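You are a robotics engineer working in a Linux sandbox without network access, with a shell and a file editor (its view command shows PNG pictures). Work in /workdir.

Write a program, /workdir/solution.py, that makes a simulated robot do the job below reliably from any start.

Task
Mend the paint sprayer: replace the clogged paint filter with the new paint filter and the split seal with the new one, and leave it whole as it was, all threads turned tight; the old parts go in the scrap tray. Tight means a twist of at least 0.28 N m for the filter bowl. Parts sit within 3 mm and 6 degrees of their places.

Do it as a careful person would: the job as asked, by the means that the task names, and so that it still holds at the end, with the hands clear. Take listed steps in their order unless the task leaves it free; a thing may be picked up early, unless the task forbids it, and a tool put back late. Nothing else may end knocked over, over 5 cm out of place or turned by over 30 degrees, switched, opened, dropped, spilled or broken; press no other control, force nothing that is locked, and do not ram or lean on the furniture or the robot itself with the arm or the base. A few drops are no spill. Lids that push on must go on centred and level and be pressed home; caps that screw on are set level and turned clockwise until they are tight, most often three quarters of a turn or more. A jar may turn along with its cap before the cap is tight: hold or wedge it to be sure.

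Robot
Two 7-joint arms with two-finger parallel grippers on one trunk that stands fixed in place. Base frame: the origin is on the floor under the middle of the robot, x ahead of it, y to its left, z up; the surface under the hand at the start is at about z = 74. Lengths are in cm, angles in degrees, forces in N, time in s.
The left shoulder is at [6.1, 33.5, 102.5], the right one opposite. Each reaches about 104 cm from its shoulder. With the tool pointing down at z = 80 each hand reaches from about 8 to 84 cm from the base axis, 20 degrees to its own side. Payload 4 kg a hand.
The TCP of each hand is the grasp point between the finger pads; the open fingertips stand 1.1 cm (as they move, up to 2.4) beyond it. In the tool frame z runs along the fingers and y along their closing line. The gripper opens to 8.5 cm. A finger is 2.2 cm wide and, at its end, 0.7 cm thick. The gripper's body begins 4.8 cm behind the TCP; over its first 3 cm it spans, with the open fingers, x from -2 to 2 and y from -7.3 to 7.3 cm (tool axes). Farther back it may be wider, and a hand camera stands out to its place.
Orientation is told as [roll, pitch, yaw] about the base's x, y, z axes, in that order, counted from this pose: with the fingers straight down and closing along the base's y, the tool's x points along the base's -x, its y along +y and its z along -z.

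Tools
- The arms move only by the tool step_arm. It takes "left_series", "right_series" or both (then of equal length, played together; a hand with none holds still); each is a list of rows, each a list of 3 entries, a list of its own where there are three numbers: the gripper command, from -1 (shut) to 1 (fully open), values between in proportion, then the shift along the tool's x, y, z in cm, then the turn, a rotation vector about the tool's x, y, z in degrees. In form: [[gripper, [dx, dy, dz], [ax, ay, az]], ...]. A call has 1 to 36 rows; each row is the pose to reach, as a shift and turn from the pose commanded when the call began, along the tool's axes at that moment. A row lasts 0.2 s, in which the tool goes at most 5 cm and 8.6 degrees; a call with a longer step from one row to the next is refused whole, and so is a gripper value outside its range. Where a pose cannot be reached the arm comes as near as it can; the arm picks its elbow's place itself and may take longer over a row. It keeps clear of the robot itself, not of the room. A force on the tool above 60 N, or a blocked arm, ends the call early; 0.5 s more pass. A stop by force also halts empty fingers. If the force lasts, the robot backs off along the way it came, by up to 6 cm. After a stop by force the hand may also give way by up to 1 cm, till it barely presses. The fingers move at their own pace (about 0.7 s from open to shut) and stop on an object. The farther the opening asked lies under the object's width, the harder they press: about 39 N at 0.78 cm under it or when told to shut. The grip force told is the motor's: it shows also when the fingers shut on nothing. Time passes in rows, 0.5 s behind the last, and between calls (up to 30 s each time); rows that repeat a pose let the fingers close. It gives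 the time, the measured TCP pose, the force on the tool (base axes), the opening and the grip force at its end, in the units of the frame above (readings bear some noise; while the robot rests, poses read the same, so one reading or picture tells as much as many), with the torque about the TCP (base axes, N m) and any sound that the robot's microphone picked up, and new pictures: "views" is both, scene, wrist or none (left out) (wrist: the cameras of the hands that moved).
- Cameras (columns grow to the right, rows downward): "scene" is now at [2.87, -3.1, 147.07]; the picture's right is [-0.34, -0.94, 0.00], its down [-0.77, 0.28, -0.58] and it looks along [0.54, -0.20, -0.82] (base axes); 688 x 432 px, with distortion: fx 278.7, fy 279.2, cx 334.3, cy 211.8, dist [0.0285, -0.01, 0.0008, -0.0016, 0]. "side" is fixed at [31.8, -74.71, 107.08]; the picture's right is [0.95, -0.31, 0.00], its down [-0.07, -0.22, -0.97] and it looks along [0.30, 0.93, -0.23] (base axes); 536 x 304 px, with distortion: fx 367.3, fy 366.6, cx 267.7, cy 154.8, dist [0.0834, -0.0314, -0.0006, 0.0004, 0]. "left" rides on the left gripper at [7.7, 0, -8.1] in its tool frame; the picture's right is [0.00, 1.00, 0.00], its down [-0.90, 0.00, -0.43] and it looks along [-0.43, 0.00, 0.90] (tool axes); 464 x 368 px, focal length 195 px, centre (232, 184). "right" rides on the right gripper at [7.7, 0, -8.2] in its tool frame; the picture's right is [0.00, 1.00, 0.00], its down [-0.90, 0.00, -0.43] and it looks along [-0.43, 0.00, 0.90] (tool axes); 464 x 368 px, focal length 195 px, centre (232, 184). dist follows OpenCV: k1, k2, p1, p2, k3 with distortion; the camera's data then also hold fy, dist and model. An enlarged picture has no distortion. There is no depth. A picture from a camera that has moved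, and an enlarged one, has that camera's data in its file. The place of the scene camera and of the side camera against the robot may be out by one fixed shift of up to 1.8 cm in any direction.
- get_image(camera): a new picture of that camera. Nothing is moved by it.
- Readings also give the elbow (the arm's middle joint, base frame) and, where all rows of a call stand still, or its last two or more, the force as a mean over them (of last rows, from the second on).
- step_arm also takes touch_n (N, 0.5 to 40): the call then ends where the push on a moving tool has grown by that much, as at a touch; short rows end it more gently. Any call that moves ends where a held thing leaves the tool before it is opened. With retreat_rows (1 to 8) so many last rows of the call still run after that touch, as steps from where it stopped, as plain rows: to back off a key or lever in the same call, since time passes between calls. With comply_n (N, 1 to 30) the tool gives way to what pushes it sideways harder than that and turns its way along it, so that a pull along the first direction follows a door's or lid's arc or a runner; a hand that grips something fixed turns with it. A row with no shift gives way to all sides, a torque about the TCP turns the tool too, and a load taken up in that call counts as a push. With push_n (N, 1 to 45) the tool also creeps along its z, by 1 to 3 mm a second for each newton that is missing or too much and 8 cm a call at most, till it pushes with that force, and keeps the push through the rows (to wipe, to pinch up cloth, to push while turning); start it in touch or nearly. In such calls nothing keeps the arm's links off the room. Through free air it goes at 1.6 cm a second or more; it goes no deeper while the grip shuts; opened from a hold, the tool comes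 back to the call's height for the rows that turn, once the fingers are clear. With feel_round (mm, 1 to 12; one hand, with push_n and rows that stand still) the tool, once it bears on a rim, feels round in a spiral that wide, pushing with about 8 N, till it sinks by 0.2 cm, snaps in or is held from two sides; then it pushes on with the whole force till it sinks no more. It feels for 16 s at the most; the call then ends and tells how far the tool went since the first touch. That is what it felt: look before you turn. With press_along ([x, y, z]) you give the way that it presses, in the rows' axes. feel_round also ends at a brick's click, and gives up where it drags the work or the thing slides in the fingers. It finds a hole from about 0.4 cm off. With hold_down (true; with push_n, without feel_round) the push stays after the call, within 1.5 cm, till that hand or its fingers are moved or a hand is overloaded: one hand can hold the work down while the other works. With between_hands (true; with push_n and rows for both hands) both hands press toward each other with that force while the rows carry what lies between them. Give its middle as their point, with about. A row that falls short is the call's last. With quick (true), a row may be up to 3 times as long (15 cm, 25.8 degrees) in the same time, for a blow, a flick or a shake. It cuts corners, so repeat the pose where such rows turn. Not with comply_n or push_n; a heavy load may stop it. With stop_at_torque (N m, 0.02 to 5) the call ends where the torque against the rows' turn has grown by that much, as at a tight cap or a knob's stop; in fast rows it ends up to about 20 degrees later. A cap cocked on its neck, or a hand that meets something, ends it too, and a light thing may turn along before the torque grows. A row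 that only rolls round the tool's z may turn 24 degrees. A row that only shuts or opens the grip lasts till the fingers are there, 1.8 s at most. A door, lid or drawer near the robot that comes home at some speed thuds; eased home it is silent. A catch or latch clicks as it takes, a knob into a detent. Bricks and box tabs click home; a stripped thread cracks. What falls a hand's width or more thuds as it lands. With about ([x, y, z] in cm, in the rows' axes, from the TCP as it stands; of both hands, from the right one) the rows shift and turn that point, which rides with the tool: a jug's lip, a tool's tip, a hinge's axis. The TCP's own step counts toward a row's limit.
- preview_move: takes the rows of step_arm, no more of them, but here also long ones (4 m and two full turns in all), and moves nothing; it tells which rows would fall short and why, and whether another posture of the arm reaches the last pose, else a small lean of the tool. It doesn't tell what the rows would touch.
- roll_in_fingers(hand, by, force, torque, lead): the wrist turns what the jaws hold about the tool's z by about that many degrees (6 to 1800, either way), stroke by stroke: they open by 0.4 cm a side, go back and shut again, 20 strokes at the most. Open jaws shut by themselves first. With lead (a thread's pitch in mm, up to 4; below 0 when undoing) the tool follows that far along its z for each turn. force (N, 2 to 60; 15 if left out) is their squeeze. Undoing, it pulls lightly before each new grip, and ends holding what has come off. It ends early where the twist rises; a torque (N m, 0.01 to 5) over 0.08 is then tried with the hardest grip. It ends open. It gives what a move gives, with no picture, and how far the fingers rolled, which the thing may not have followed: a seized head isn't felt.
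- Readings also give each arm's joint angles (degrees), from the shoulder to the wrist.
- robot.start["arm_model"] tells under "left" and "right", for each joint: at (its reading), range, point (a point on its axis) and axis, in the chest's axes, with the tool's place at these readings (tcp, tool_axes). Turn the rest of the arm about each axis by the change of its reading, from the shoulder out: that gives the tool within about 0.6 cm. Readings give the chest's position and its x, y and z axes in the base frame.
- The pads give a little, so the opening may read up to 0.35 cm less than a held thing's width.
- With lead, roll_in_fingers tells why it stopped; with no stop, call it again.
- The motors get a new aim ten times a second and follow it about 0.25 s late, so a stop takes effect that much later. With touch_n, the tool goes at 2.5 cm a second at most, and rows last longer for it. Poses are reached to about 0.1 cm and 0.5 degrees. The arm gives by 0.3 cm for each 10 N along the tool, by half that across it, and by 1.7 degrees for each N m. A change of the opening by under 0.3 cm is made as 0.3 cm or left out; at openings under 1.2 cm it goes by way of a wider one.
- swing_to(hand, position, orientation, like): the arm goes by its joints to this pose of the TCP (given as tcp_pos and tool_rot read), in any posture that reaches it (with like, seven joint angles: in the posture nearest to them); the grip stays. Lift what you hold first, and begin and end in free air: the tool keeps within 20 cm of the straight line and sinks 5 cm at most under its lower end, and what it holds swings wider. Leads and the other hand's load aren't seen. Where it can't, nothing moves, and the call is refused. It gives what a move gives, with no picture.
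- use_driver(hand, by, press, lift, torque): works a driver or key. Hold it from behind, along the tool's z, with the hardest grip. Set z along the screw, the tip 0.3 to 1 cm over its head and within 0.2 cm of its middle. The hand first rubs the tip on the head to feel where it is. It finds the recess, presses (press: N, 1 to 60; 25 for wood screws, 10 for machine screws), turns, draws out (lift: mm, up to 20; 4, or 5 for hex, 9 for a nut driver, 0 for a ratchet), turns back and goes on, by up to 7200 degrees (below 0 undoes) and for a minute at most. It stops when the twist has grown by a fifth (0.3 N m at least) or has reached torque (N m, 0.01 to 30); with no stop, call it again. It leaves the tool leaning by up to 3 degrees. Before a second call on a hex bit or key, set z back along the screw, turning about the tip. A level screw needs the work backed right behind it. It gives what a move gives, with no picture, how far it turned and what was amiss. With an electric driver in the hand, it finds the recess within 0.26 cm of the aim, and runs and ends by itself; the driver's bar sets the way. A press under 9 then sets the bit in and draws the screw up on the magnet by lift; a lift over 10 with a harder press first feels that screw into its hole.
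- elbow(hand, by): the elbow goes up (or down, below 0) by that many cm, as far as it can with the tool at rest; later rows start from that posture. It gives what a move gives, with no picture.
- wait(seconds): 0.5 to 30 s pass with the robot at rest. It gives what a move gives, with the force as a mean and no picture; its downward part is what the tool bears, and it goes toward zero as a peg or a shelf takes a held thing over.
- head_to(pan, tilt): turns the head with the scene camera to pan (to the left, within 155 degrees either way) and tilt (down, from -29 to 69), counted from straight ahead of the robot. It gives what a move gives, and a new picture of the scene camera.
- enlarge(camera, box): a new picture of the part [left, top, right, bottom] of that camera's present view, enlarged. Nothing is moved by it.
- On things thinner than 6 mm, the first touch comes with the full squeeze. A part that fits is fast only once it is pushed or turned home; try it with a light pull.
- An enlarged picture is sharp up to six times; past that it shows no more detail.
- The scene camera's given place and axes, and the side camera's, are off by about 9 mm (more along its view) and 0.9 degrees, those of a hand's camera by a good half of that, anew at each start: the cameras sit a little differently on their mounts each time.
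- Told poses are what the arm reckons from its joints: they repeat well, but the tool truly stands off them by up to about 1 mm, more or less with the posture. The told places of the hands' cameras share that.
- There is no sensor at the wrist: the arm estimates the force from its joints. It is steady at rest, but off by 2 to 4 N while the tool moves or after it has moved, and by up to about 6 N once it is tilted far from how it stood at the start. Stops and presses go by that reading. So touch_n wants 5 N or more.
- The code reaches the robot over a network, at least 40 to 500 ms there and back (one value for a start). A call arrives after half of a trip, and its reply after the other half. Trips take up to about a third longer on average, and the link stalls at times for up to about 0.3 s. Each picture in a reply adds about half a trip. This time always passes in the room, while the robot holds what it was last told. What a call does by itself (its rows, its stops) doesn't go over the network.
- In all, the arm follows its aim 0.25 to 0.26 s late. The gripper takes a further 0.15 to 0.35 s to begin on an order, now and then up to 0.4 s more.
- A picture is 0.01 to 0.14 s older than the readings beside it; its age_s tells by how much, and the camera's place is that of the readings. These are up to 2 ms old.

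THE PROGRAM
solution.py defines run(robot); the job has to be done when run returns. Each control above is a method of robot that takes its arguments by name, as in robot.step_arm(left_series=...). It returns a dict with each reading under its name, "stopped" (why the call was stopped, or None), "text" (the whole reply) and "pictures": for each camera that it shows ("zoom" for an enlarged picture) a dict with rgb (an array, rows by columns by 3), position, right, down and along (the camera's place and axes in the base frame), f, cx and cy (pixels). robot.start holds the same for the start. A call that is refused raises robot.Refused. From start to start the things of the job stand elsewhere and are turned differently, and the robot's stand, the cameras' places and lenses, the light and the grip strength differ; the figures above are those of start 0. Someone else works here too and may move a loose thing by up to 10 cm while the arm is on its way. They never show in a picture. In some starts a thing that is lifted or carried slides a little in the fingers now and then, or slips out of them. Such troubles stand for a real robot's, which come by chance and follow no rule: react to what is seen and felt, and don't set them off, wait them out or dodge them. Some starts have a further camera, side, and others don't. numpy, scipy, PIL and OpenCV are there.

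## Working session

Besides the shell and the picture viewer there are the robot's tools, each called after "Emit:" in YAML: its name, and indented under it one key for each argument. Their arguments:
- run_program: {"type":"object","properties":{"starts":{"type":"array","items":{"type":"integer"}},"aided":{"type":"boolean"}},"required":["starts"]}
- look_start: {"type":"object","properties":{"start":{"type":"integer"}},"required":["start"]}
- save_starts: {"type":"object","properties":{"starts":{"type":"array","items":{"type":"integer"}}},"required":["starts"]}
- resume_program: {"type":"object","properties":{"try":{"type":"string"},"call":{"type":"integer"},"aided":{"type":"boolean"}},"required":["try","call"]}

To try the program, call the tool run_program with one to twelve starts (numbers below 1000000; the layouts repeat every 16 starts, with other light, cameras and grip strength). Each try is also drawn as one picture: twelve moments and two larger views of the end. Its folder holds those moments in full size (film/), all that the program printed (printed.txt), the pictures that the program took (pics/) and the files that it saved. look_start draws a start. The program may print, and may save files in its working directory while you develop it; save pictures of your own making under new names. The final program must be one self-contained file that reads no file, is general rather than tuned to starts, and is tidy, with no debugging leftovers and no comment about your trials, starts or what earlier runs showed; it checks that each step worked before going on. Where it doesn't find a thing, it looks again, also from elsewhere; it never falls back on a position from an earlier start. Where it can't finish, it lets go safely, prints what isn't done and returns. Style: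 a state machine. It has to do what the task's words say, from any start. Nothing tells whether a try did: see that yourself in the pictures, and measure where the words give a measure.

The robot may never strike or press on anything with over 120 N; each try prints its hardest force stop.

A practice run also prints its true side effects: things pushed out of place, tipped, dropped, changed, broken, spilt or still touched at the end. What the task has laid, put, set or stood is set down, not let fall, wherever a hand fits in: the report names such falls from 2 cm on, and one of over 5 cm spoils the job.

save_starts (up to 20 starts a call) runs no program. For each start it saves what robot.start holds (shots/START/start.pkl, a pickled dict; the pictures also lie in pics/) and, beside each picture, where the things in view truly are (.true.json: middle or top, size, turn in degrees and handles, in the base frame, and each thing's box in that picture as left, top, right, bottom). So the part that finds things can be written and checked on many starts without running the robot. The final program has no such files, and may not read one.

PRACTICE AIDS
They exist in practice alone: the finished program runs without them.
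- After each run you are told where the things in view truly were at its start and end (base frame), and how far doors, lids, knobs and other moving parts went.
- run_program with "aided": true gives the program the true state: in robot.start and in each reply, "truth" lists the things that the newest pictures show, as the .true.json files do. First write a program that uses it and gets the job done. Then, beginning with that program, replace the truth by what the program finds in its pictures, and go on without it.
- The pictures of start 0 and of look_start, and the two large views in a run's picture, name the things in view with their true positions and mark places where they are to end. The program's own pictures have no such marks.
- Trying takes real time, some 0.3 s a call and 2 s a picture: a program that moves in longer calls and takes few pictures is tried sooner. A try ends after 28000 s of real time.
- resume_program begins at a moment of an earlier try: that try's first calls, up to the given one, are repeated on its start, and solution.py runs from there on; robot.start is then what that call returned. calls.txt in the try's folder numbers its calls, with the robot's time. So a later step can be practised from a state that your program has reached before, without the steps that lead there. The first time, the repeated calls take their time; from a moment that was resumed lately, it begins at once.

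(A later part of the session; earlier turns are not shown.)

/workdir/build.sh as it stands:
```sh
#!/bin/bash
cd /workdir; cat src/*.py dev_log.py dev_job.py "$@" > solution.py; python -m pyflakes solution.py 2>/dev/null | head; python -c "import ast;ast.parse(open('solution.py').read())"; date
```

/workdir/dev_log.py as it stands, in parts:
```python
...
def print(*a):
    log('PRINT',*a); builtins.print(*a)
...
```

Emit:
run_program:
  starts: [404,405,406,407,408,409,410,411,412,413,414,415]

```text
start 404: the program ran to its end; ended at 658 s after 300 calls; force stops 0; side effects: sprayer filter on the floor; picture: runs/055_start404/film.png
truly, at the start (base frame, cm): new seal middle [66.5, -7.5, 76.6], turned 180.0 degrees; new paint filter middle [72.0, 1.2, 75.2], turned 1.0 degrees; filter bowl middle [59.0, 5.0, 84.6], turned -90.0 degrees; scrap tray top [52.1, -17.2, 74.4], turned -82.0 degrees; scrap tray middle [52.1, -17.2, 75.5], turned -82.0 degrees; tub of joint compound middle [52.0, -57.0, 93.5], turned -76.0 degrees
truly, at the end (base frame, cm): new seal middle [59.0, 4.9, 81.0], turned -136.0 degrees; new paint filter middle [56.9, -15.2, 1.2], turned -90.0 degrees; filter bowl middle [58.9, 29.9, 79.4], turned -102.0 degrees; clogged paint filter middle [53.4, -18.8, 75.6], turned -172.0 degrees; split seal middle [49.1, -17.7, 74.6], turned -135.0 degrees; scrap tray top [52.1, -17.2, 74.4], turned -82.0 degrees; tub of joint compound middle [52.0, -57.0, 93.5], turned -76.0 degrees; cup of water middle [51.0, -77.0, 93.5], turned -86.0 degrees; countertop sample middle [55.0, 39.5, 74.9], turned 3.0 degrees; brown mailer right front ear middle [49.8, 57.7, 74.1], turned to -0.0 degrees (shut 90.0, open 0.0);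 brown mailer right inner wall middle [59.0, 49.8, 74.1], turned to 0.0 degrees (shut 90.0, open 0.0); brown mailer right wall top middle [59.0, 53.3, 74.1], turned to 0.0 degrees (shut 90.0, open 0.0); brown mailer right outer wall middle [59.0, 56.9, 74.1], turned to 0.0 degrees (shut 90.0, open 0.0); brown mailer front wall middle [49.7, 70.0, 74.1], turned to 0.0 degrees (shut 90.0, open 0.0)
truly, parts that move: brown mailer right front ear turns from 90 (shut) to 0 (open) degrees: -0 at the start, -0 to -0 on the way, -0 at the end; brown mailer right inner wall turns from 90 (shut) to 0 (open) degrees: 0 at the start, 0 to 0 on the way, 0 at the end; brown mailer right wall top turns from 90 (shut) to 0 (open) degrees: 0 at the start, 0 to 0 on the way, 0 at the end; brown mailer right outer wall turns from 90 (shut) to 0 (open) degrees: 0 at the start, 0 to 0 on the way, 0 at the end; brown mailer front wall turns from 90 (shut) to 0 (open) degrees: 0 at the start, 0 to 0 on the way, 0 at the end; brown mailer right back ear turns from 90 (shut) to 0 (open) degrees: 0 at the start, 0 to 0 on the way, 0 at the end; brown mailer right lid wing turns from 90 (shut) to 0 (open) degrees: 0 at the start, 0 to 0 on the way, 0 at the end
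put_on_bowl: the left hand was stopped: stopped in row 3 (left hand): the held thing left the tool; the commanded pose is now the measured one
bring_out: the bowl met something before it was down
recover: the left hand was stopped: the way is out of reach
recover: the left hand was stopped: the way is out of reach
The new filter does not show anywhere.
Not done: the new filter is not fitted; the bowl is not on; the bowl is not tight.

start 405: the program ran to its end; ended at 679 s after 223 calls; force stops 0; side effects: none; picture: runs/055_start405/film.png
truly, at the start (base frame, cm): new seal middle [66.5, -12.5, 76.6], turned 180.0 degrees; new paint filter middle [51.5, 1.6, 77.6], turned -99.0 degrees; filter bowl middle [59.0, 0.0, 84.6], turned -90.0 degrees; scrap tray top [53.1, -11.7, 74.4], turned -98.0 degrees; countertop sample middle [55.0, 34.5, 74.9], turned 3.0 degrees; scrap tray middle [53.1, -11.7, 75.5], turned -98.0 degrees
truly, at the end (base frame, cm): new seal middle [59.0, 0.0, 81.0], turned 179.0 degrees; new paint filter middle [59.0, 0.0, 84.4], turned -99.0 degrees; filter bowl middle [59.0, 0.0, 84.6], turned 149.0 degrees; clogged paint filter middle [54.4, -13.5, 75.6], turned -97.0 degrees; split seal middle [53.5, -8.8, 74.6], turned -45.0 degrees; scrap tray top [53.1, -11.7, 74.4], turned -98.0 degrees; tub of joint compound middle [52.0, -62.0, 93.5], turned -76.0 degrees; brown mailer right front ear middle [49.8, 52.7, 74.1], turned to -0.0 degrees (shut 90.0, open 0.0); countertop sample middle [55.0, 34.5, 74.9], turned 3.0 degrees; brown mailer right inner wall middle [59.0, 44.8, 74.1], turned to 0.0 degrees (shut 90.0, open 0.0); brown mailer right wall top middle [59.0, 48.3, 74.1], turned to 0.0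 degrees (shut 90.0, open 0.0); brown mailer right outer wall middle [59.0, 51.9, 74.1], turned to 0.0 degrees (shut 90.0, open 0.0); cup of water middle [51.0, -82.0, 93.5], turned -86.0 degrees; brown mailer front wall middle [49.7, 65.0, 74.1], turned to 0.0 degrees (shut 90.0, open 0.0); compound mixer paddle middle [75.7, -67.0, 126.9], turned to -0.0 degrees (shut 0.0, open 360.0); brown mailer middle [59.0, 65.0, 74.1], turned -90.0 degrees
truly, parts that move: compound mixer paddle turns from 0 (shut) to 360 (open) degrees: -0 at the start, -0 to -0 on the way, -0 at the end; brown mailer right front ear turns from 90 (shut) to 0 (open) degrees: -0 at the start, -0 to -0 on the way, -0 at the end; brown mailer right inner wall turns from 90 (shut) to 0 (open) degrees: 0 at the start, 0 to 0 on the way, 0 at the end; brown mailer right wall top turns from 90 (shut) to 0 (open) degrees: 0 at the start, 0 to 0 on the way, 0 at the end; brown mailer right outer wall turns from 90 (shut) to 0 (open) degrees: 0 at the start, 0 to 0 on the way, 0 at the end; brown mailer front wall turns from 90 (shut) to 0 (open) degrees: 0 at the start, 0 to 0 on the way, 0 at the end
The sprayer is mended.

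start 406: the program ran to its end; ended at 656 s after 217 calls; force stops 0; side effects: none; picture: runs/055_start406/film.png
truly, at the start (base frame, cm): new seal middle [66.5, -7.5, 76.6], turned 180.0 degrees; new paint filter middle [80.3, -13.0, 77.6], turned -85.0 degrees; filter bowl middle [59.0, 5.0, 84.6], turned -90.0 degrees; scrap tray top [52.3, -10.0, 74.4], turned -84.0 degrees; scrap tray middle [52.3, -10.0, 75.5], turned -84.0 degrees; tub of joint compound middle [52.0, -57.0, 93.5], turned -76.0 degrees
truly, at the end (base frame, cm): new seal middle [59.0, 5.0, 81.0], turned -150.0 degrees; new paint filter middle [59.0, 5.0, 84.4], turned -69.0 degrees; filter bowl middle [59.0, 5.0, 84.6], turned -69.0 degrees; clogged paint filter middle [50.8, -11.8, 75.6], turned -174.0 degrees; split seal middle [55.1, -9.7, 74.6], turned -151.0 degrees; scrap tray top [52.3, -10.0, 74.4], turned -84.0 degrees; tub of joint compound middle [52.0, -57.0, 93.5], turned -76.0 degrees; cup of water middle [51.0, -77.0, 93.5], turned -86.0 degrees; countertop sample middle [55.0, 39.5, 74.9], turned 3.0 degrees; brown mailer right front ear middle [49.8, 57.7, 74.1], turned to -0.0 degrees (shut 90.0, open 0.0); compound mixer paddle middle [75.7, -62.0, 126.9], turned to -0.0 degrees (shut 0.0, open 360.0); brown mailer right inner wall middle [59.0, 49.8, 74.1], turned to 0.0 degrees (shut 90.0, open 0.0); brown mailer right wall top middle [59.0, 53.3, 74.1], turned to 0.0 degrees (shut 90.0, open 0.0); brown mailer right outer wall middle [59.0, 56.9, 74.1], turned to 0.0 degrees (shut 90.0, open 0.0); brown mailer front wall middle [49.7, 70.0, 74.1], turned to 0.0 degrees (shut 90.0, open 0.0)
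truly, parts that move: compound mixer paddle turns from 0 (shut) to 360 (open) degrees: -0 at the start, -0 to -0 on the way, -0 at the end; brown mailer right front ear turns from 90 (shut) to 0 (open) degrees: -0 at the start, -0 to -0 on the way, -0 at the end; brown mailer right inner wall turns from 90 (shut) to 0 (open) degrees: 0 at the start, 0 to 0 on the way, 0 at the end; brown mailer right wall top turns from 90 (shut) to 0 (open) degrees: 0 at the start, 0 to 0 on the way, 0 at the end; brown mailer right outer wall turns from 90 (shut) to 0 (open) degrees: 0 at the start, 0 to 0 on the way, 0 at the end; brown mailer front wall turns from 90 (shut) to 0 (open) degrees: 0 at the start, 0 to 0 on the way, 0 at the end; brown mailer right back ear turns from 90 (shut) to 0 (open) degrees: 0 at the start, 0 to 0 on the way, 0 at the end
The sprayer is mended.

start 407: the program ran to its end; ended at 644 s after 219 calls; force stops 0; side effects: none; picture: runs/055_start407/film.png
truly, at the start (base frame, cm): new seal middle [66.5, 12.5, 76.6], turned 180.0 degrees; new paint filter middle [56.6, 32.3, 78.4], turned -32.0 degrees; filter bowl middle [59.0, 25.0, 84.6], turned -90.0 degrees; scrap tray top [53.7, 9.0, 74.4], turned -122.0 degrees; scrap tray middle [53.7, 9.0, 75.5], turned -122.0 degrees; tub of joint compound middle [52.0, -37.0, 93.5], turned -76.0 degrees
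truly, at the end (base frame, cm): new seal middle [59.0, 25.0, 81.0], turned -180.0 degrees; new paint filter middle [59.0, 25.0, 84.4], turned -62.0 degrees; filter bowl middle [59.0, 25.0, 84.6], turned 180.0 degrees; clogged paint filter middle [54.2, 6.6, 75.6], turned -32.0 degrees; split seal middle [51.1, 10.4, 74.6], turned 0.0 degrees; scrap tray top [53.7, 9.0, 74.4], turned -122.0 degrees; tub of joint compound middle [52.0, -37.0, 93.5], turned -76.0 degrees; cup of water middle [51.0, -57.0, 93.5], turned -86.0 degrees; compound mixer paddle middle [75.7, -42.0, 126.9], turned to -0.0 degrees (shut 0.0, open 360.0); countertop sample middle [55.0, 59.5, 74.9], turned 3.0 degrees
truly, parts that move: compound mixer paddle turns from 0 (shut) to 360 (open) degrees: -0 at the start, -0 to -0 on the way, -0 at the end; brown mailer right inner wall turns from 90 (shut) to 0 (open) degrees: 0 at the start, 0 to 0 on the way, 0 at the end; brown mailer right wall top turns from 90 (shut) to 0 (open) degrees: 0 at the start, 0 to 0 on the way, 0 at the end
The sprayer is mended.

start 408: the program ran to its end; ended at 668 s after 216 calls; force stops 0; side effects: none; picture: runs/055_start408/film.png
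truly, at the start (base frame, cm): new seal middle [66.5, -7.5, 76.6], turned 180.0 degrees; new paint filter middle [75.9, -10.2, 78.8], turned -151.0 degrees; filter bowl middle [59.0, 5.0, 84.6], turned -90.0 degrees; scrap tray top [53.9, -11.3, 74.4], turned -109.0 degrees; scrap tray middle [53.9, -11.3, 75.5], turned -109.0 degrees; countertop sample middle [55.0, 39.5, 74.9], turned 3.0 degrees
truly, at the end (base frame, cm): new seal middle [59.0, 5.0, 81.0], turned -135.0 degrees; new paint filter middle [59.0, 5.0, 84.4], turned -106.0 degrees; filter bowl middle [59.0, 5.0, 84.6], turned -98.0 degrees; clogged paint filter middle [55.7, -10.9, 75.6], turned -110.0 degrees; split seal middle [52.8, -14.2, 74.6], turned -150.0 degrees; scrap tray top [53.9, -11.3, 74.4], turned -109.0 degrees; tub of joint compound middle [52.0, -57.0, 93.5], turned -76.0 degrees; cup of water middle [51.0, -77.0, 93.5], turned -86.0 degrees; countertop sample middle [55.0, 39.5, 74.9], turned 3.0 degrees; brown mailer right front ear middle [49.8, 57.7, 74.1], turned to -0.0 degrees (shut 90.0, open 0.0); compound mixer paddle middle [75.7, -62.0, 126.9], turned to -0.0 degrees (shut 0.0, open 360.0); brown mailer right inner wall middle [59.0, 49.8, 74.1], turned to 0.0 degrees (shut 90.0, open 0.0); brown mailer right wall top middle [59.0, 53.3, 74.1], turned to 0.0 degrees (shut 90.0, open 0.0); brown mailer right outer wall middle [59.0, 56.9, 74.1], turned to 0.0 degrees (shut 90.0, open 0.0); brown mailer front wall middle [49.7, 70.0, 74.1], turned to 0.0 degrees (shut 90.0, open 0.0)
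truly, parts that move: compound mixer paddle turns from 0 (shut) to 360 (open) degrees: -0 at the start, -0 to -0 on the way, -0 at the end; brown mailer right front ear turns from 90 (shut) to 0 (open) degrees: -0 at the start, -0 to -0 on the way, -0 at the end; brown mailer right inner wall turns from 90 (shut) to 0 (open) degrees: 0 at the start, 0 to 0 on the way, 0 at the end; brown mailer right wall top turns from 90 (shut) to 0 (open) degrees: 0 at the start, 0 to 0 on the way, 0 at the end; brown mailer right outer wall turns from 90 (shut) to 0 (open) degrees: 0 at the start, 0 to 0 on the way, 0 at the end; brown mailer front wall turns from 90 (shut) to 0 (open) degrees: 0 at the start, 0 to 0 on the way, 0 at the end; brown mailer right back ear turns from 90 (shut) to 0 (open) degrees: 0 at the start, 0 to 0 on the way, 0 at the end; brown mailer right lid wing turns from 90 (shut) to 0 (open) degrees: 0 at the start, 0 to 0 on the way, 0 at the end
The sprayer is mended.

start 409: the program ran to its end; ended at 679 s after 214 calls; force stops 0; side effects: none; picture: runs/055_start409/film.png
truly, at the start (base frame, cm): new seal middle [66.5, -7.5, 76.6], turned 180.0 degrees; new paint filter middle [77.9, -10.7, 77.6], turned 134.0 degrees; filter bowl middle [59.0, 5.0, 84.6], turned -90.0 degrees; scrap tray top [50.5, -16.2, 74.4], turned -90.0 degrees
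truly, at the end (base frame, cm): new seal middle [59.0, 5.0, 81.0], turned -180.0 degrees; new paint filter middle [59.0, 5.0, 84.4], turned 149.0 degrees; filter bowl middle [59.0, 5.0, 84.6], turned -50.0 degrees; clogged paint filter middle [52.0, -17.9, 75.6], turned 0.0 degrees; split seal middle [47.3, -16.3, 74.6], turned -90.0 degrees; scrap tray top [50.5, -16.2, 74.4], turned -90.0 degrees; tub of joint compound middle [52.0, -57.0, 93.5], turned -76.0 degrees; cup of water middle [51.0, -77.0, 93.5], turned -86.0 degrees; countertop sample middle [55.0, 39.5, 74.9], turned 3.0 degrees; brown mailer right front ear middle [49.8, 57.7, 74.1], turned to -0.0 degrees (shut 90.0, open 0.0); brown mailer right inner wall middle [59.0, 49.8, 74.1], turned to 0.0 degrees (shut 90.0, open 0.0); brown mailer right wall top middle [59.0, 53.3, 74.1], turned to 0.0 degrees (shut 90.0, open 0.0); brown mailer right outer wall middle [59.0, 56.9, 74.1], turned to 0.0 degrees (shut 90.0, open 0.0); brown mailer front wall middle [49.7, 70.0, 74.1], turned to 0.0 degrees (shut 90.0, open 0.0)
truly, parts that move: brown mailer right front ear turns from 90 (shut) to 0 (open) degrees: -0 at the start, -0 to -0 on the way, -0 at the end; brown mailer right inner wall turns from 90 (shut) to 0 (open) degrees: 0 at the start, 0 to 0 on the way, 0 at the end; brown mailer right wall top turns from 90 (shut) to 0 (open) degrees: 0 at the start, 0 to 0 on the way, 0 at the end; brown mailer right outer wall turns from 90 (shut) to 0 (open) degrees: 0 at the start, 0 to 0 on the way, 0 at the end; brown mailer front wall turns from 90 (shut) to 0 (open) degrees: 0 at the start, 0 to 0 on the way, 0 at the end
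The sprayer is mended.

start 410: the program ran to its end; ended at 668 s after 219 calls; force stops 0; side effects: none; picture: runs/055_start410/film.png
truly, at the start (base frame, cm): new seal middle [66.5, -7.5, 76.6], turned 180.0 degrees; new paint filter middle [75.4, 2.0, 77.6], turned 89.0 degrees; filter bowl middle [59.0, 5.0, 84.6], turned -90.0 degrees; scrap tray top [51.6, -17.0, 74.4], turned -93.0 degrees; scrap tray middle [51.6, -17.0, 75.5], turned -93.0 degrees; tub of joint compound middle [52.0, -57.0, 93.5], turned -76.0 degrees
truly, at the end (base frame, cm): new seal middle [59.0, 5.0, 81.0], turned -165.0 degrees; new paint filter middle [59.0, 5.0, 84.4], turned 88.0 degrees; filter bowl middle [59.0, 5.0, 84.6], turned -101.0 degrees; clogged paint filter middle [52.9, -18.7, 75.6], turned -3.0 degrees; split seal middle [48.7, -16.9, 74.6], turned -90.0 degrees; scrap tray top [51.6, -17.0, 74.4], turned -93.0 degrees; tub of joint compound middle [52.0, -57.0, 93.5], turned -76.0 degrees; cup of water middle [51.0, -77.0, 93.5], turned -86.0 degrees; countertop sample middle [55.0, 39.5, 74.9], turned 3.0 degrees; brown mailer right front ear middle [49.8, 57.7, 74.1], turned to -0.0 degrees (shut 90.0, open 0.0); brown mailer right inner wall middle [59.0, 49.8, 74.1], turned to 0.0 degrees (shut 90.0, open 0.0); brown mailer right wall top middle [59.0, 53.3, 74.1], turned to 0.0 degrees (shut 90.0, open 0.0); brown mailer right outer wall middle [59.0, 56.9, 74.1], turned to 0.0 degrees (shut 90.0, open 0.0); brown mailer front wall middle [49.7, 70.0, 74.1], turned to 0.0 degrees (shut 90.0, open 0.0)
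truly, parts that move: brown mailer right front ear turns from 90 (shut) to 0 (open) degrees: -0 at the start, -0 to -0 on the way, -0 at the end; brown mailer right inner wall turns from 90 (shut) to 0 (open) degrees: 0 at the start, 0 to 0 on the way, 0 at the end; brown mailer right wall top turns from 90 (shut) to 0 (open) degrees: 0 at the start, 0 to 0 on the way, 0 at the end; brown mailer right outer wall turns from 90 (shut) to 0 (open) degrees: 0 at the start, 0 to 0 on the way, 0 at the end; brown mailer front wall turns from 90 (shut) to 0 (open) degrees: 0 at the start, 0 to 0 on the way, 0 at the end
The sprayer is mended.

start 411: the program ran to its end; ended at 710 s after 216 calls; force stops 0; side effects: none; picture: runs/055_start411/film.png
truly, at the start (base frame, cm): new seal middle [66.5, -2.5, 76.6], turned -180.0 degrees; new paint filter middle [70.9, 2.5, 77.6], turned -135.0 degrees; filter bowl middle [59.0, 10.0, 84.6], turned -90.0 degrees; scrap tray top [54.3, -2.3, 74.4], turned -112.0 degrees; scrap tray middle [54.3, -2.3, 75.5], turned -112.0 degrees
truly, at the end (base frame, cm): new seal middle [59.1, 10.0, 81.0], turned -152.0 degrees; new paint filter middle [59.0, 10.0, 84.4], turned -105.0 degrees; filter bowl middle [59.0, 10.0, 84.6], turned -165.0 degrees; clogged paint filter middle [56.2, -1.5, 75.6], turned -112.0 degrees; split seal middle [53.0, -5.2, 74.6], turned -60.0 degrees; scrap tray top [54.3, -2.3, 74.4], turned -112.0 degrees; tub of joint compound middle [52.0, -52.0, 93.5], turned -76.0 degrees; cup of water middle [51.0, -72.0, 93.5], turned -86.0 degrees; countertop sample middle [55.0, 44.5, 74.9], turned 3.0 degrees; compound mixer paddle middle [75.8, -57.0, 126.9], turned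 to -0.0 degrees (shut 0.0, open 360.0); brown mailer right front ear middle [49.7, 62.8, 74.1], turned to -0.0 degrees (shut 90.0, open 0.0); brown mailer right inner wall middle [59.0, 54.8, 74.1], turned to 0.0 degrees (shut 90.0, open 0.0); brown mailer right wall top middle [59.0, 58.3, 74.1], turned to 0.0 degrees (shut 90.0, open 0.0); brown mailer right outer wall middle [59.0, 61.9, 74.1], turned to 0.0 degrees (shut 90.0, open 0.0)
truly, parts that move: compound mixer paddle turns from 0 (shut) to 360 (open) degrees: -0 at the start, -0 to -0 on the way, -0 at the end; brown mailer right front ear turns from 90 (shut) to 0 (open) degrees: -0 at the start, -0 to -0 on the way, -0 at the end; brown mailer right inner wall turns from 90 (shut) to 0 (open) degrees: 0 at the start, 0 to 0 on the way, 0 at the end; brown mailer right wall top turns from 90 (shut) to 0 (open) degrees: 0 at the start, 0 to 0 on the way, 0 at the end; brown mailer right outer wall turns from 90 (shut) to 0 (open) degrees: 0 at the start, 0 to 0 on the way, 0 at the end
The sprayer is mended.

start 412: the program ran to its end; ended at 735 s after 213 calls; force stops 0; side effects: none; picture: runs/055_start412/film.png
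truly, at the start (base frame, cm): new seal middle [66.5, -12.5, 76.6], turned 180.0 degrees; new paint filter middle [66.0, 4.1, 77.6], turned -125.0 degrees; filter bowl middle [59.0, 0.0, 84.6], turned -90.0 degrees; scrap tray top [52.1, -20.4, 74.4], turned -78.0 degrees; scrap tray middle [52.1, -20.4, 75.5], turned -78.0 degrees
truly, at the end (base frame, cm): new seal middle [59.0, -0.1, 81.0], turned -150.0 degrees; new paint filter middle [59.0, -0.1, 84.4], turned -118.0 degrees; filter bowl middle [59.0, 0.0, 84.6], turned -101.0 degrees; clogged paint filter middle [53.8, -21.8, 75.6], turned 12.0 degrees; split seal middle [49.1, -21.1, 74.6], turned -150.0 degrees; scrap tray top [52.1, -20.4, 74.4], turned -78.0 degrees; tub of joint compound middle [52.0, -62.0, 93.5], turned -76.0 degrees; brown mailer right front ear middle [49.8, 52.7, 74.1], turned to -0.0 degrees (shut 90.0, open 0.0); countertop sample middle [55.0, 34.5, 74.9], turned 3.0 degrees; brown mailer right inner wall middle [59.0, 44.8, 74.1], turned to 0.0 degrees (shut 90.0, open 0.0); brown mailer right wall top middle [59.0, 48.3, 74.1], turned to 0.0 degrees (shut 90.0, open 0.0); brown mailer right outer wall middle [59.0, 51.9, 74.1], turned to 0.0 degrees (shut 90.0, open 0.0); cup of water middle [51.0, -82.0, 93.5], turned -86.0 degrees; brown mailer front wall middle [49.7, 65.0, 74.1], turned to 0.0 degrees (shut 90.0, open 0.0); brown mailer middle [59.0, 65.0, 74.1], turned -90.0 degrees; brown mailer right back ear middle [68.3, 52.7, 74.1], turned to 0.0 degrees (shut 90.0, open 0.0)
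truly, parts that move: brown mailer right front ear turns from 90 (shut) to 0 (open) degrees: -0 at the start, -0 to -0 on the way, -0 at the end; brown mailer right inner wall turns from 90 (shut) to 0 (open) degrees: 0 at the start, 0 to 0 on the way, 0 at the end; brown mailer right wall top turns from 90 (shut) to 0 (open) degrees: 0 at the start, 0 to 0 on the way, 0 at the end; brown mailer right outer wall turns from 90 (shut) to 0 (open) degrees: 0 at the start, 0 to 0 on the way, 0 at the end; brown mailer front wall turns from 90 (shut) to 0 (open) degrees: 0 at the start, 0 to 0 on the way, 0 at the end; brown mailer right back ear turns from 90 (shut) to 0 (open) degrees: 0 at the start, 0 to 0 on the way, 0 at the end; brown mailer right lid wing turns from 90 (shut) to 0 (open) degrees: 0 at the start, 0 to 0 on the way, 0 at the end; brown mailer back wall turns from 90 (shut) to 0 (open) degrees: -0 at the start, -0 to -0 on the way, -0 at the end
The sprayer is mended.

start 413: the program ran to its end; ended at 729 s after 217 calls; force stops 0; side effects: none; picture: runs/055_start413/film.png
truly, at the start (base frame, cm): new seal middle [71.5, -2.5, 76.6], turned 180.0 degrees; new paint filter middle [71.7, -11.1, 77.6], turned 119.0 degrees; filter bowl middle [64.0, 10.0, 84.6], turned -90.0 degrees; scrap tray top [58.0, -11.3, 74.4], turned -110.0 degrees; scrap tray middle [58.0, -11.3, 75.5], turned -110.0 degrees; tub of joint compound middle [57.0, -52.0, 93.5], turned -76.0 degrees
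truly, at the end (base frame, cm): new seal middle [64.1, 10.0, 81.0], turned 150.0 degrees; new paint filter middle [64.0, 9.9, 84.4], turned 134.0 degrees; filter bowl middle [64.0, 10.0, 84.6], turned -107.0 degrees; clogged paint filter middle [55.9, -12.4, 75.6], turned -19.0 degrees; split seal middle [61.2, -11.5, 74.6], turned -105.0 degrees; scrap tray top [58.0, -11.3, 74.4], turned -110.0 degrees; tub of joint compound middle [57.0, -52.0, 93.5], turned -76.0 degrees; cup of water middle [56.0, -72.0, 93.5], turned -86.0 degrees; countertop sample middle [60.0, 44.5, 74.9], turned 3.0 degrees; brown mailer right front ear middle [54.8, 62.7, 74.1], turned to -0.0 degrees (shut 90.0, open 0.0); compound mixer paddle middle [80.7, -57.0, 126.9], turned to -0.0 degrees (shut 0.0, open 360.0); brown mailer right inner wall middle [64.0, 54.8, 74.1], turned to 0.0 degrees (shut 90.0, open 0.0); brown mailer right wall top middle [64.0, 58.3, 74.1], turned to 0.0 degrees (shut 90.0, open 0.0)
truly, parts that move: compound mixer paddle turns from 0 (shut) to 360 (open) degrees: -0 at the start, -0 to -0 on the way, -0 at the end; brown mailer right front ear turns from 90 (shut) to 0 (open) degrees: -0 at the start, -0 to -0 on the way, -0 at the end; brown mailer right inner wall turns from 90 (shut) to 0 (open) degrees: 0 at the start, 0 to 0 on the way, 0 at the end; brown mailer right wall top turns from 90 (shut) to 0 (open) degrees: 0 at the start, 0 to 0 on the way, 0 at the end; brown mailer right outer wall turns from 90 (shut) to 0 (open) degrees: 0 at the start, 0 to 0 on the way, 0 at the end; brown mailer right back ear turns from 90 (shut) to 0 (open) degrees: 0 at the start, 0 to 0 on the way, 0 at the end; brown mailer right lid wing turns from 90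 (shut) to 0 (open) degrees: 0 at the start, 0 to 0 on the way, 0 at the end; brown mailer back wall turns from 90 (shut) to 0 (open) degrees: -0 at the start, -0 to -0 on the way, -0 at the end
The sprayer is mended.

start 414: the program ran to its end; ended at 770 s after 233 calls; force stops 0; side effects: none; picture: runs/055_start414/film.png
truly, at the start (base frame, cm): new seal middle [66.5, -7.5, 76.6], turned 180.0 degrees; new paint filter middle [67.7, -15.0, 77.6], turned -88.0 degrees; filter bowl middle [59.0, 5.0, 84.6], turned -90.0 degrees; scrap tray top [54.4, -8.5, 74.4], turned -105.0 degrees; scrap tray middle [54.4, -8.5, 75.5], turned -105.0 degrees
truly, at the end (base frame, cm): new seal middle [59.0, 4.9, 81.0], turned -165.0 degrees; new paint filter middle [59.0, 4.9, 84.4], turned -58.0 degrees; filter bowl middle [59.0, 5.0, 84.6], turned -54.0 degrees; clogged paint filter middle [56.0, -8.1, 75.6], turned -105.0 degrees; split seal middle [53.4, -11.6, 74.6], turned -151.0 degrees; scrap tray top [54.4, -8.5, 74.4], turned -105.0 degrees; tub of joint compound middle [52.0, -57.0, 93.5], turned -76.0 degrees; cup of water middle [51.0, -77.0, 93.5], turned -86.0 degrees; countertop sample middle [55.0, 39.5, 74.9], turned 3.0 degrees; brown mailer right front ear middle [49.8, 57.7, 74.1], turned to -0.0 degrees (shut 90.0, open 0.0); brown mailer right inner wall middle [59.0, 49.8, 74.1], turned to 0.0 degrees (shut 90.0, open 0.0); brown mailer right wall top middle [59.0, 53.3, 74.1], turned to 0.0 degrees (shut 90.0, open 0.0); brown mailer right outer wall middle [59.0, 56.9, 74.1], turned to 0.0 degrees (shut 90.0, open 0.0); brown mailer front wall middle [49.7, 70.0, 74.1], turned to 0.0 degrees (shut 90.0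, open 0.0)
truly, parts that move: brown mailer right front ear turns from 90 (shut) to 0 (open) degrees: -0 at the start, -0 to -0 on the way, -0 at the end; brown mailer right inner wall turns from 90 (shut) to 0 (open) degrees: 0 at the start, 0 to 0 on the way, 0 at the end; brown mailer right wall top turns from 90 (shut) to 0 (open) degrees: 0 at the start, 0 to 0 on the way, 0 at the end; brown mailer right outer wall turns from 90 (shut) to 0 (open) degrees: 0 at the start, 0 to 0 on the way, 0 at the end; brown mailer front wall turns from 90 (shut) to 0 (open) degrees: 0 at the start, 0 to 0 on the way, 0 at the end; brown mailer right back ear turns from 90 (shut) to 0 (open) degrees: 0 at the start, 0 to 0 on the way, 0 at the end; brown mailer right lid wing turns from 90 (shut) to 0 (open) degrees: 0 at the start, 0 to 0 on the way, 0 at the end; brown mailer back wall turns from 90 (shut) to 0 (open) degrees: -0 at the start, -0 to -0 on the way, -0 at the end
take_off_bowl: the bowl is not in the fingers
The sprayer is mended.

start 415: the program ran to its end; ended at 675 s after 211 calls; force stops 0; side effects: none; picture: runs/055_start415/film.png
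truly, at the start (base frame, cm): new seal middle [66.5, -7.5, 76.6], turned 180.0 degrees; new paint filter middle [72.9, -15.9, 77.6], turned 67.0 degrees; filter bowl middle [59.0, 5.0, 84.6], turned -90.0 degrees; scrap tray top [54.8, -17.9, 74.4], turned -101.0 degrees
truly, at the end (base frame, cm): new seal middle [59.0, 5.0, 81.0], turned -137.0 degrees; new paint filter middle [59.0, 5.0, 84.4], turned 82.0 degrees; filter bowl middle [59.0, 5.0, 84.6], turned -101.0 degrees; clogged paint filter middle [55.8, -19.9, 75.6], turned -12.0 degrees; split seal middle [52.0, -17.5, 74.6], turned 120.0 degrees; scrap tray top [54.8, -17.9, 74.4], turned -101.0 degrees; tub of joint compound middle [52.0, -57.0, 93.5], turned -76.0 degrees; cup of water middle [51.0, -77.0, 93.5], turned -86.0 degrees; countertop sample middle [55.0, 39.5, 74.9], turned 3.0 degrees; brown mailer right front ear middle [49.8, 57.7, 74.1], turned to -0.0 degrees (shut 90.0, open 0.0); compound mixer paddle middle [75.7, -62.0, 126.9], turned to -0.0 degrees (shut 0.0, open 360.0); brown mailer right inner wall middle [59.0, 49.8, 74.1], turned to 0.0 degrees (shut 90.0, open 0.0); brown mailer right wall top middle [59.0, 53.3, 74.1], turned to 0.0 degrees (shut 90.0, open 0.0); brown mailer right outer wall middle [59.0, 56.9, 74.1], turned to 0.0 degrees (shut 90.0, open 0.0); brown mailer front wall middle [49.7, 70.0, 74.1], turned to 0.0 degrees (shut 90.0, open 0.0)
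truly, parts that move: compound mixer paddle turns from 0 (shut) to 360 (open) degrees: -0 at the start, -0 to -0 on the way, -0 at the end; brown mailer right front ear turns from 90 (shut) to 0 (open) degrees: -0 at the start, -0 to -0 on the way, -0 at the end; brown mailer right inner wall turns from 90 (shut) to 0 (open) degrees: 0 at the start, 0 to 0 on the way, 0 at the end; brown mailer right wall top turns from 90 (shut) to 0 (open) degrees: 0 at the start, 0 to 0 on the way, 0 at the end; brown mailer right outer wall turns from 90 (shut) to 0 (open) degrees: 0 at the start, 0 to 0 on the way, 0 at the end; brown mailer front wall turns from 90 (shut) to 0 (open) degrees: 0 at the start, 0 to 0 on the way, 0 at the end; brown mailer right back ear turns from 90 (shut) to 0 (open) degrees: 0 at the start, 0 to 0 on the way, 0 at the end; brown mailer right lid wing turns from 90 (shut) to 0 (open) degrees: 0 at the start, 0 to 0 on the way, 0 at the end
The sprayer is mended.
```

```bash
cd /workdir && cp solution.py final_055.py && cp -r src src_bak_055 && ls runs/055_start404 runs/055_start404/film && awk 'NR>195' runs/055_start404/calls.txt | cut -c1-130 | head -70
```

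```text
runs/055_start404:
calls.txt
film
film.png
pics
printed.txt
solution.py

runs/055_start404/film:
00_0s.png
01_16s.png
02_40s.png
03_62s.png
04_83s.png
05_164s.png
06_284s.png
07_337s.png
08_394s.png
09_460s.png
10_571s.png
11_658s.png
196 459.9 s step_arm
197 464.7 s step_arm
198 465.7 s step_arm
199 469.4 s step_arm
200 469.4 s enlarge
201 478.4 s step_arm
202 478.5 s enlarge
203 486.8 s step_arm
204 486.8 s enlarge
205 490.8 s step_arm
206 490.9 s enlarge
207 493.5 s step_arm
208 493.5 s enlarge
209 496.9 s step_arm
210 496.9 s get_image
211 503.6 s step_arm
212 507.4 s step_arm
213 507.4 s enlarge
214 508.5 s step_arm
215 509.4 s step_arm
216 510.4 s step_arm
217 511.4 s step_arm
218 513.9 s step_arm
219 514.8 s step_arm
220 515.8 s step_arm
221 517.5 s step_arm
222 519.3 s step_arm
223 521.2 s step_arm
224 527.1 s step_arm
225 527.2 s enlarge
226 528.9 s step_arm
227 530.6 s step_arm
228 536.9 s step_arm
229 538.8 s step_arm
230 538.8 s enlarge
231 540.2 s step_arm
232 542.1 s step_arm
233 543.4 s step_arm
234 543.5 s enlarge
235 544.9 s step_arm
236 546.6 s step_arm
237 547.5 s step_arm
238 549.3 s step_arm
239 551.6 s step_arm
240 551.6 s get_image
241 557.8 s step_arm
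242 557.9 s enlarge
243 559.3 s step_arm
244 561.0 s step_arm
245 564.1 s step_arm
246 565.7 s step_arm
247 568.2 s step_arm
248 569.1 s step_arm
249 570.6 s step_arm
250 571.6 s step_arm
251 572.5 s step_arm
252 573.5 s step_arm
253 574.4 s step_arm
254 575.2 s step_arm
255 576.1 s step_arm
256 577.0 s step_arm
257 580.0 s step_arm
258 582.2 s step_arm
259 582.2 s enlarge
260 589.7 s step_arm
261 589.8 s enlarge
262 594.2 s step_arm
263 596.8 s step_arm
264 596.8 s enlarge
265 600.4 s step_arm
```

View /workdir/runs/055_start404/film.png

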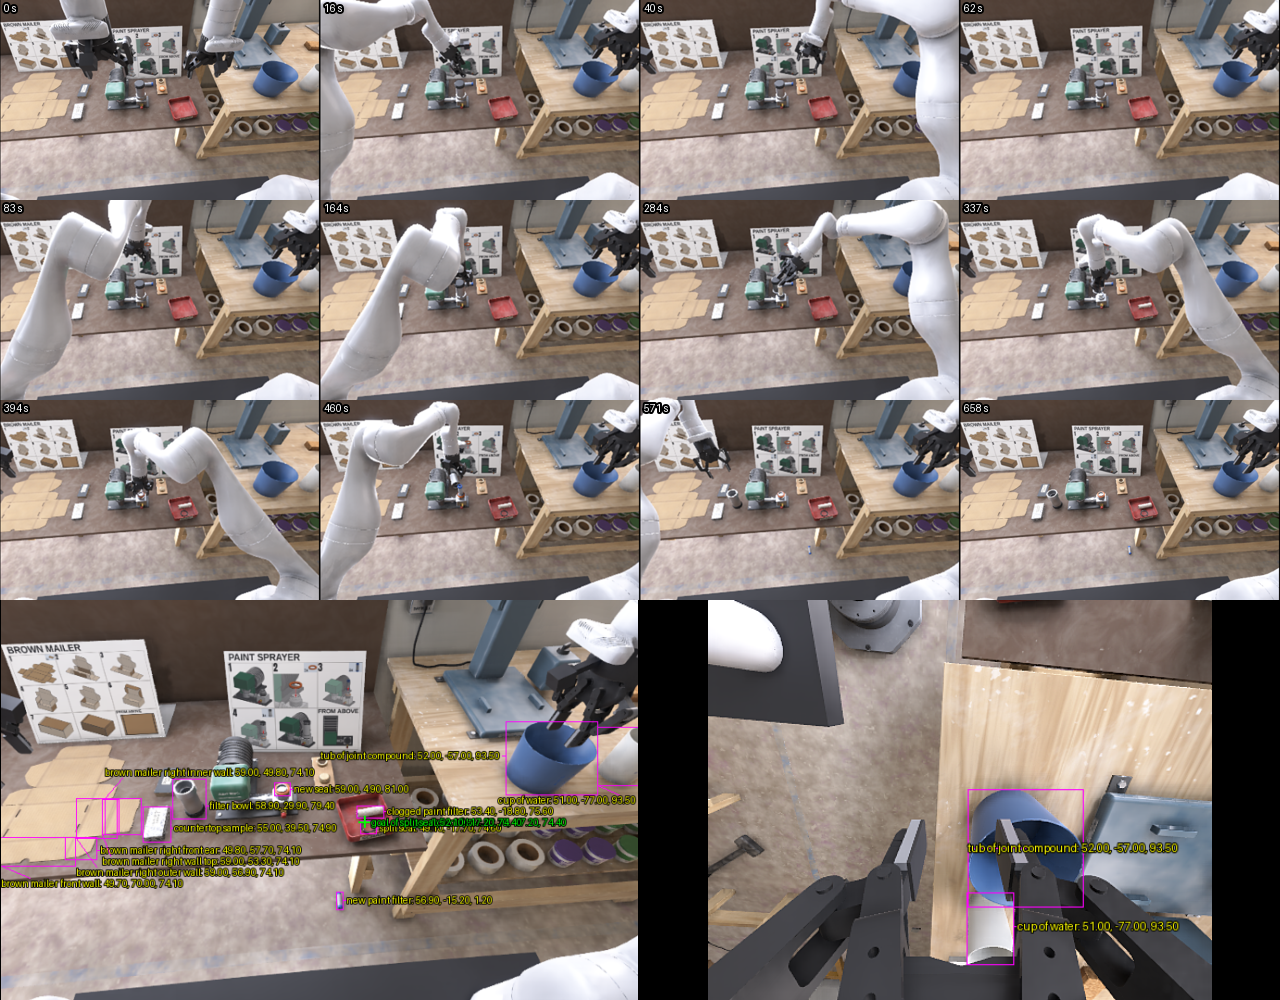

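```bash
cd /workdir && ls runs/055_start404/pics/*.png | tail -32 | xargs -n1 basename | tr '\n' ' '; python - <<'E'
import glob,cv2,numpy as np
fs=sorted(glob.glob('runs/055_start404/pics/*.png'))
import json
ims=[]
for f in fs[-34:-10]:
    im=cv2.imread(f); im=cv2.resize(im,(300,238),interpolation=cv2.INTER_AREA); cv2.putText(im,f.split('/')[-1][:-4],(3,14),0,.5,(0,255,255),1); ims.append(im)
W=np.vstack([np.hstack(ims[i:i+6]) for i in range(0,24,6)]); cv2.imwrite('/tmp/m.png',W)
E
```

```text
213_zoom.png 217_zoom.png 228_zoom.png 230_zoom.png 233_zoom.png 235_zoom.png 237_zoom.png 239_left.png 242_zoom.png 255_zoom.png 260_zoom.png 265_zoom.png 271_left.png 273_zoom.png 291_zoom.png 293_zoom.png 296_zoom.png 298_zoom.png 301_zoom.png 303_zoom.png 305_zoom.png 307_right.png 309_right.png 311_zoom.png 313_zoom.png 315_right.png 317_zoom.png 320_zoom.png 323_left.png 325_left.png 328_right.png 331_left.png 
```

View /tmp/m.png

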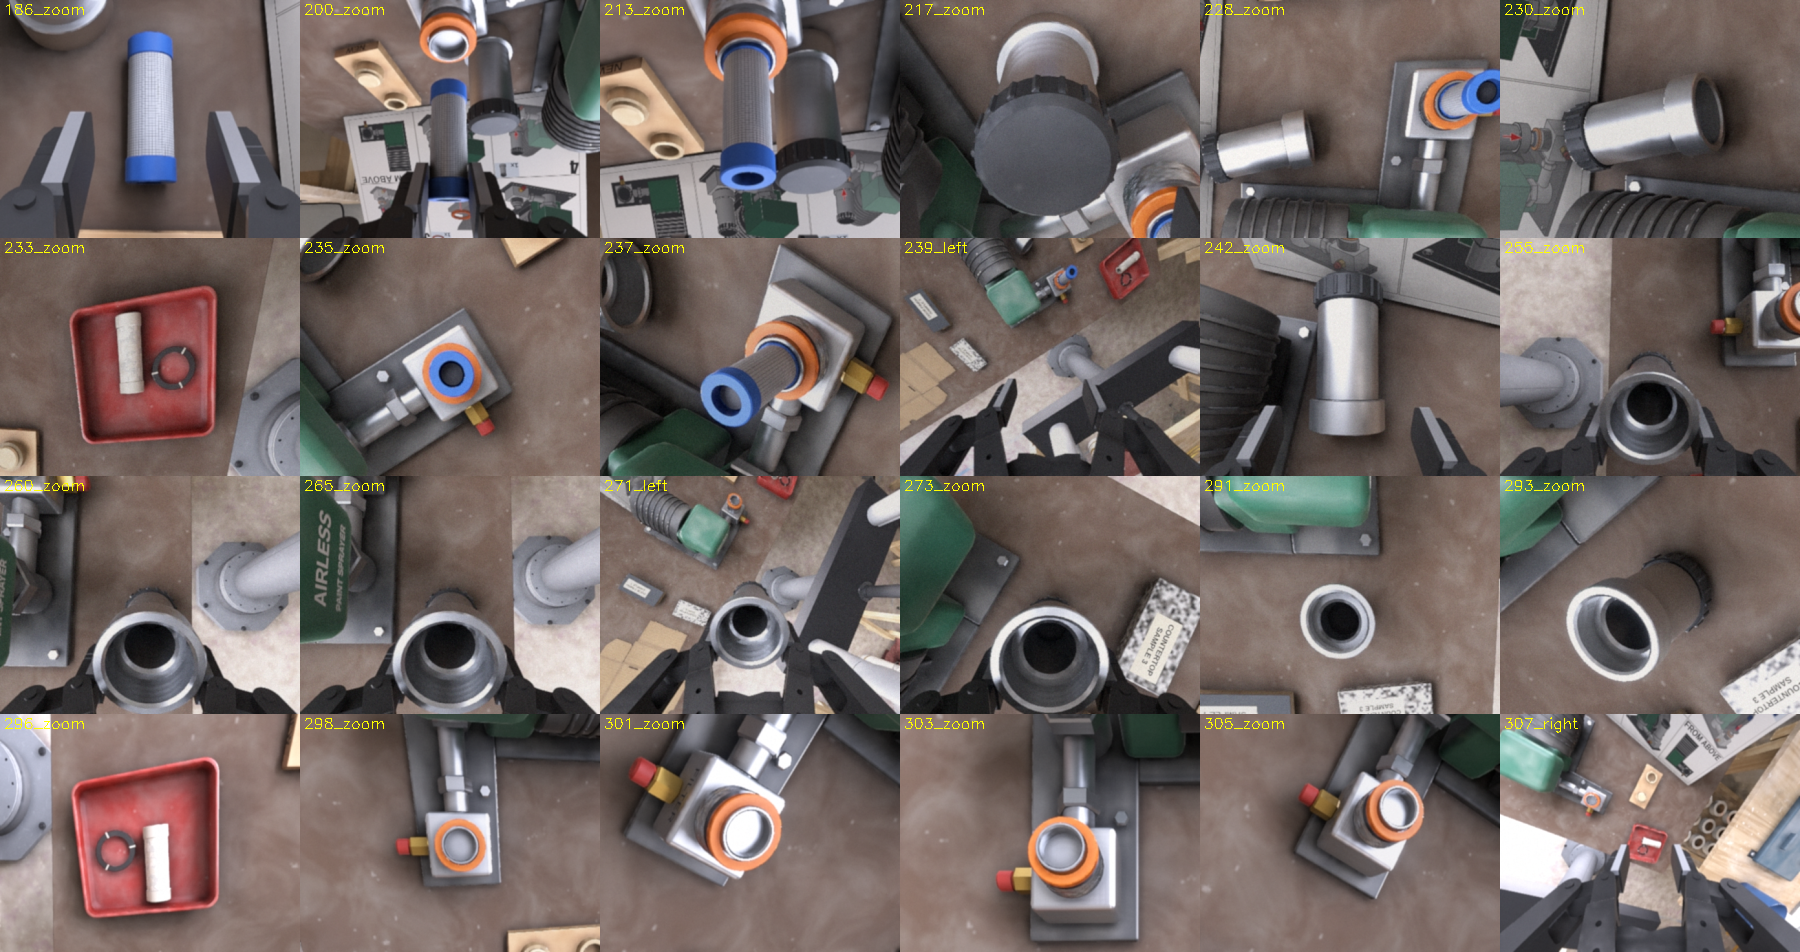

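```bash
cd /workdir && cat mres.sh && sed -n 205,230p runs/055_start404/calls.txt | tr '\n' ';' && cat > solution.py <<'E'
def run(robot):
    s=robot.start
    print({k:s[k] for k in s if k.startswith('left_')})
    r=robot.get_image(camera='left')
    print([ (t['name'],t['centre'],t['tilt']) for t in r.get('truth',[]) if 'centre' in t and ('bowl' in t['name'] or 'new paint' in t['name'])])
E
```

```text
#!/bin/bash
# mres.sh "RUN:CALL[:state] ..." [extra files]: a build that can resume at any of these moments
cd /workdir; python - "$1" > /tmp/resume.py <<'PY'
import sys,glob,re
out=[]
for a in sys.argv[1].split():
    run,call,*st=a.split(':'); f=sorted(glob.glob(f'runs/{run}/snap_{call}_*.pkl'))[0]
    state=st[0] if st else f.split(f'snap_{call}_')[1][:-4]
    t=[float(m[1]) for l in open(f'runs/{run}/log.txt') for m in [re.match(r'\[\s*%s\s+([\d.]+)'%call,l)] if m][0]
    out.append((t,open(f,'rb').read(),state,int(call))); print('#',f,state,t,file=sys.stderr)
print('RESUMES=%r'%out)
print('''_run0=run
def run(robot):
    global RESUME
    RESUME=min(RESUMES,key=lambda r:abs(r[0]-robot.start['time']))[1:]
    _run0(robot)
''')
PY
./build.sh /tmp/resume.py "${@:2}"
205 490.8 s step_arm;206 490.9 s enlarge;207 493.5 s step_arm;208 493.5 s enlarge;209 496.9 s step_arm;210 496.9 s get_image;211 503.6 s step_arm;212 507.4 s step_arm;213 507.4 s enlarge;214 508.5 s step_arm;215 509.4 s step_arm;216 510.4 s step_arm;217 511.4 s step_arm;218 513.9 s step_arm;219 514.8 s step_arm;220 515.8 s step_arm;221 517.5 s step_arm;222 519.3 s step_arm;223 521.2 s step_arm;224 527.1 s step_arm;225 527.2 s enlarge;226 528.9 s step_arm;227 530.6 s step_arm;228 536.9 s step_arm;229 538.8 s step_arm;230 538.8 s enlarge;
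```

Emit:
resume_program:
  try: "055_start404"
  call: 223
  aided: true

```text
start 404: the program ran to its end; ended at 521 s after 1 calls; force stops 0; side effects: sprayer bowl is still touched; picture: runs/056_start404/film.png
truly, at the start (base frame, cm): new seal middle [66.5, -7.5, 76.6], turned 180.0 degrees; new paint filter middle [72.0, 1.2, 75.2], turned 1.0 degrees; filter bowl middle [59.0, 5.0, 84.6], turned -90.0 degrees; scrap tray top [52.1, -17.2, 74.4], turned -82.0 degrees; scrap tray middle [52.1, -17.2, 75.5], turned -82.0 degrees; tub of joint compound middle [52.0, -57.0, 93.5], turned -76.0 degrees
truly, at the end (base frame, cm): new seal middle [59.0, 4.9, 81.0], turned -135.0 degrees; new paint filter middle [59.0, 4.9, 84.4], turned 153.0 degrees; filter bowl middle [74.8, 9.6, 78.9], turned 79.0 degrees; clogged paint filter middle [53.4, -18.8, 75.6], turned -172.0 degrees; split seal middle [49.1, -17.7, 74.6], turned -135.0 degrees; scrap tray top [52.1, -17.2, 74.4], turned -82.0 degrees; leaflet middle [89.9, -0.7, 87.3], turned -95.0 degrees; tub of joint compound middle [52.0, -57.0, 93.5], turned -76.0 degrees; scrap tray middle [52.1, -17.2, 75.5], turned -82.0 degrees; door sample middle [70.0, 39.5, 74.9], turned -4.0 degrees; countertop sample middle [55.0, 39.5, 74.9], turned 3.0 degrees; cup of water middle [51.0, -77.0, 93.5], turned -86.0 degrees; brown mailer right inner wall middle [59.0, 49.8, 74.1], turned to 0.0 degrees (shut 90.0, open 0.0)
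truly, parts that move: brown mailer right front ear turns from 90 (shut) to 0 (open) degrees: -0 at the start, -0 to -0 on the way, -0 at the end; brown mailer right inner wall turns from 90 (shut) to 0 (open) degrees: 0 at the start, 0 to 0 on the way, 0 at the end; brown mailer right wall top turns from 90 (shut) to 0 (open) degrees: 0 at the start, 0 to 0 on the way, 0 at the end; brown mailer right outer wall turns from 90 (shut) to 0 (open) degrees: 0 at the start, 0 to 0 on the way, 0 at the end; brown mailer front wall turns from 90 (shut) to 0 (open) degrees: 0 at the start, 0 to 0 on the way, 0 at the end
{'left_tcp_pos': [70.7, 7.68, 82.41], 'left_tool_rot': [-16.9, 29.2, -175.9], 'left_contact_force': [-4.0, 1.9, 0.9], 'left_wrist_torque': [-0.11, -0.56, -0.14], 'left_opening': 5.4, 'left_grasp_force': 23.8, 'left_joint angles': [47.3, 59.3, 28.0, 65.7, 10.2, 46.7, -49.4], 'left_elbow': [31.11, 6.7, 123.68]}
[('new paint filter', [59.0, 4.9, 84.4], 180), ('filter bowl', [74.8, 9.6, 78.9], 124)]
```

```bash
cd /workdir && cat > solution.py <<'E'
def run(robot):
    s=robot.start
    print({k:s[k] for k in s if k.startswith('left_')}); print(s.get('text','')[:600])
E
echo ok
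```

```text
ok
```

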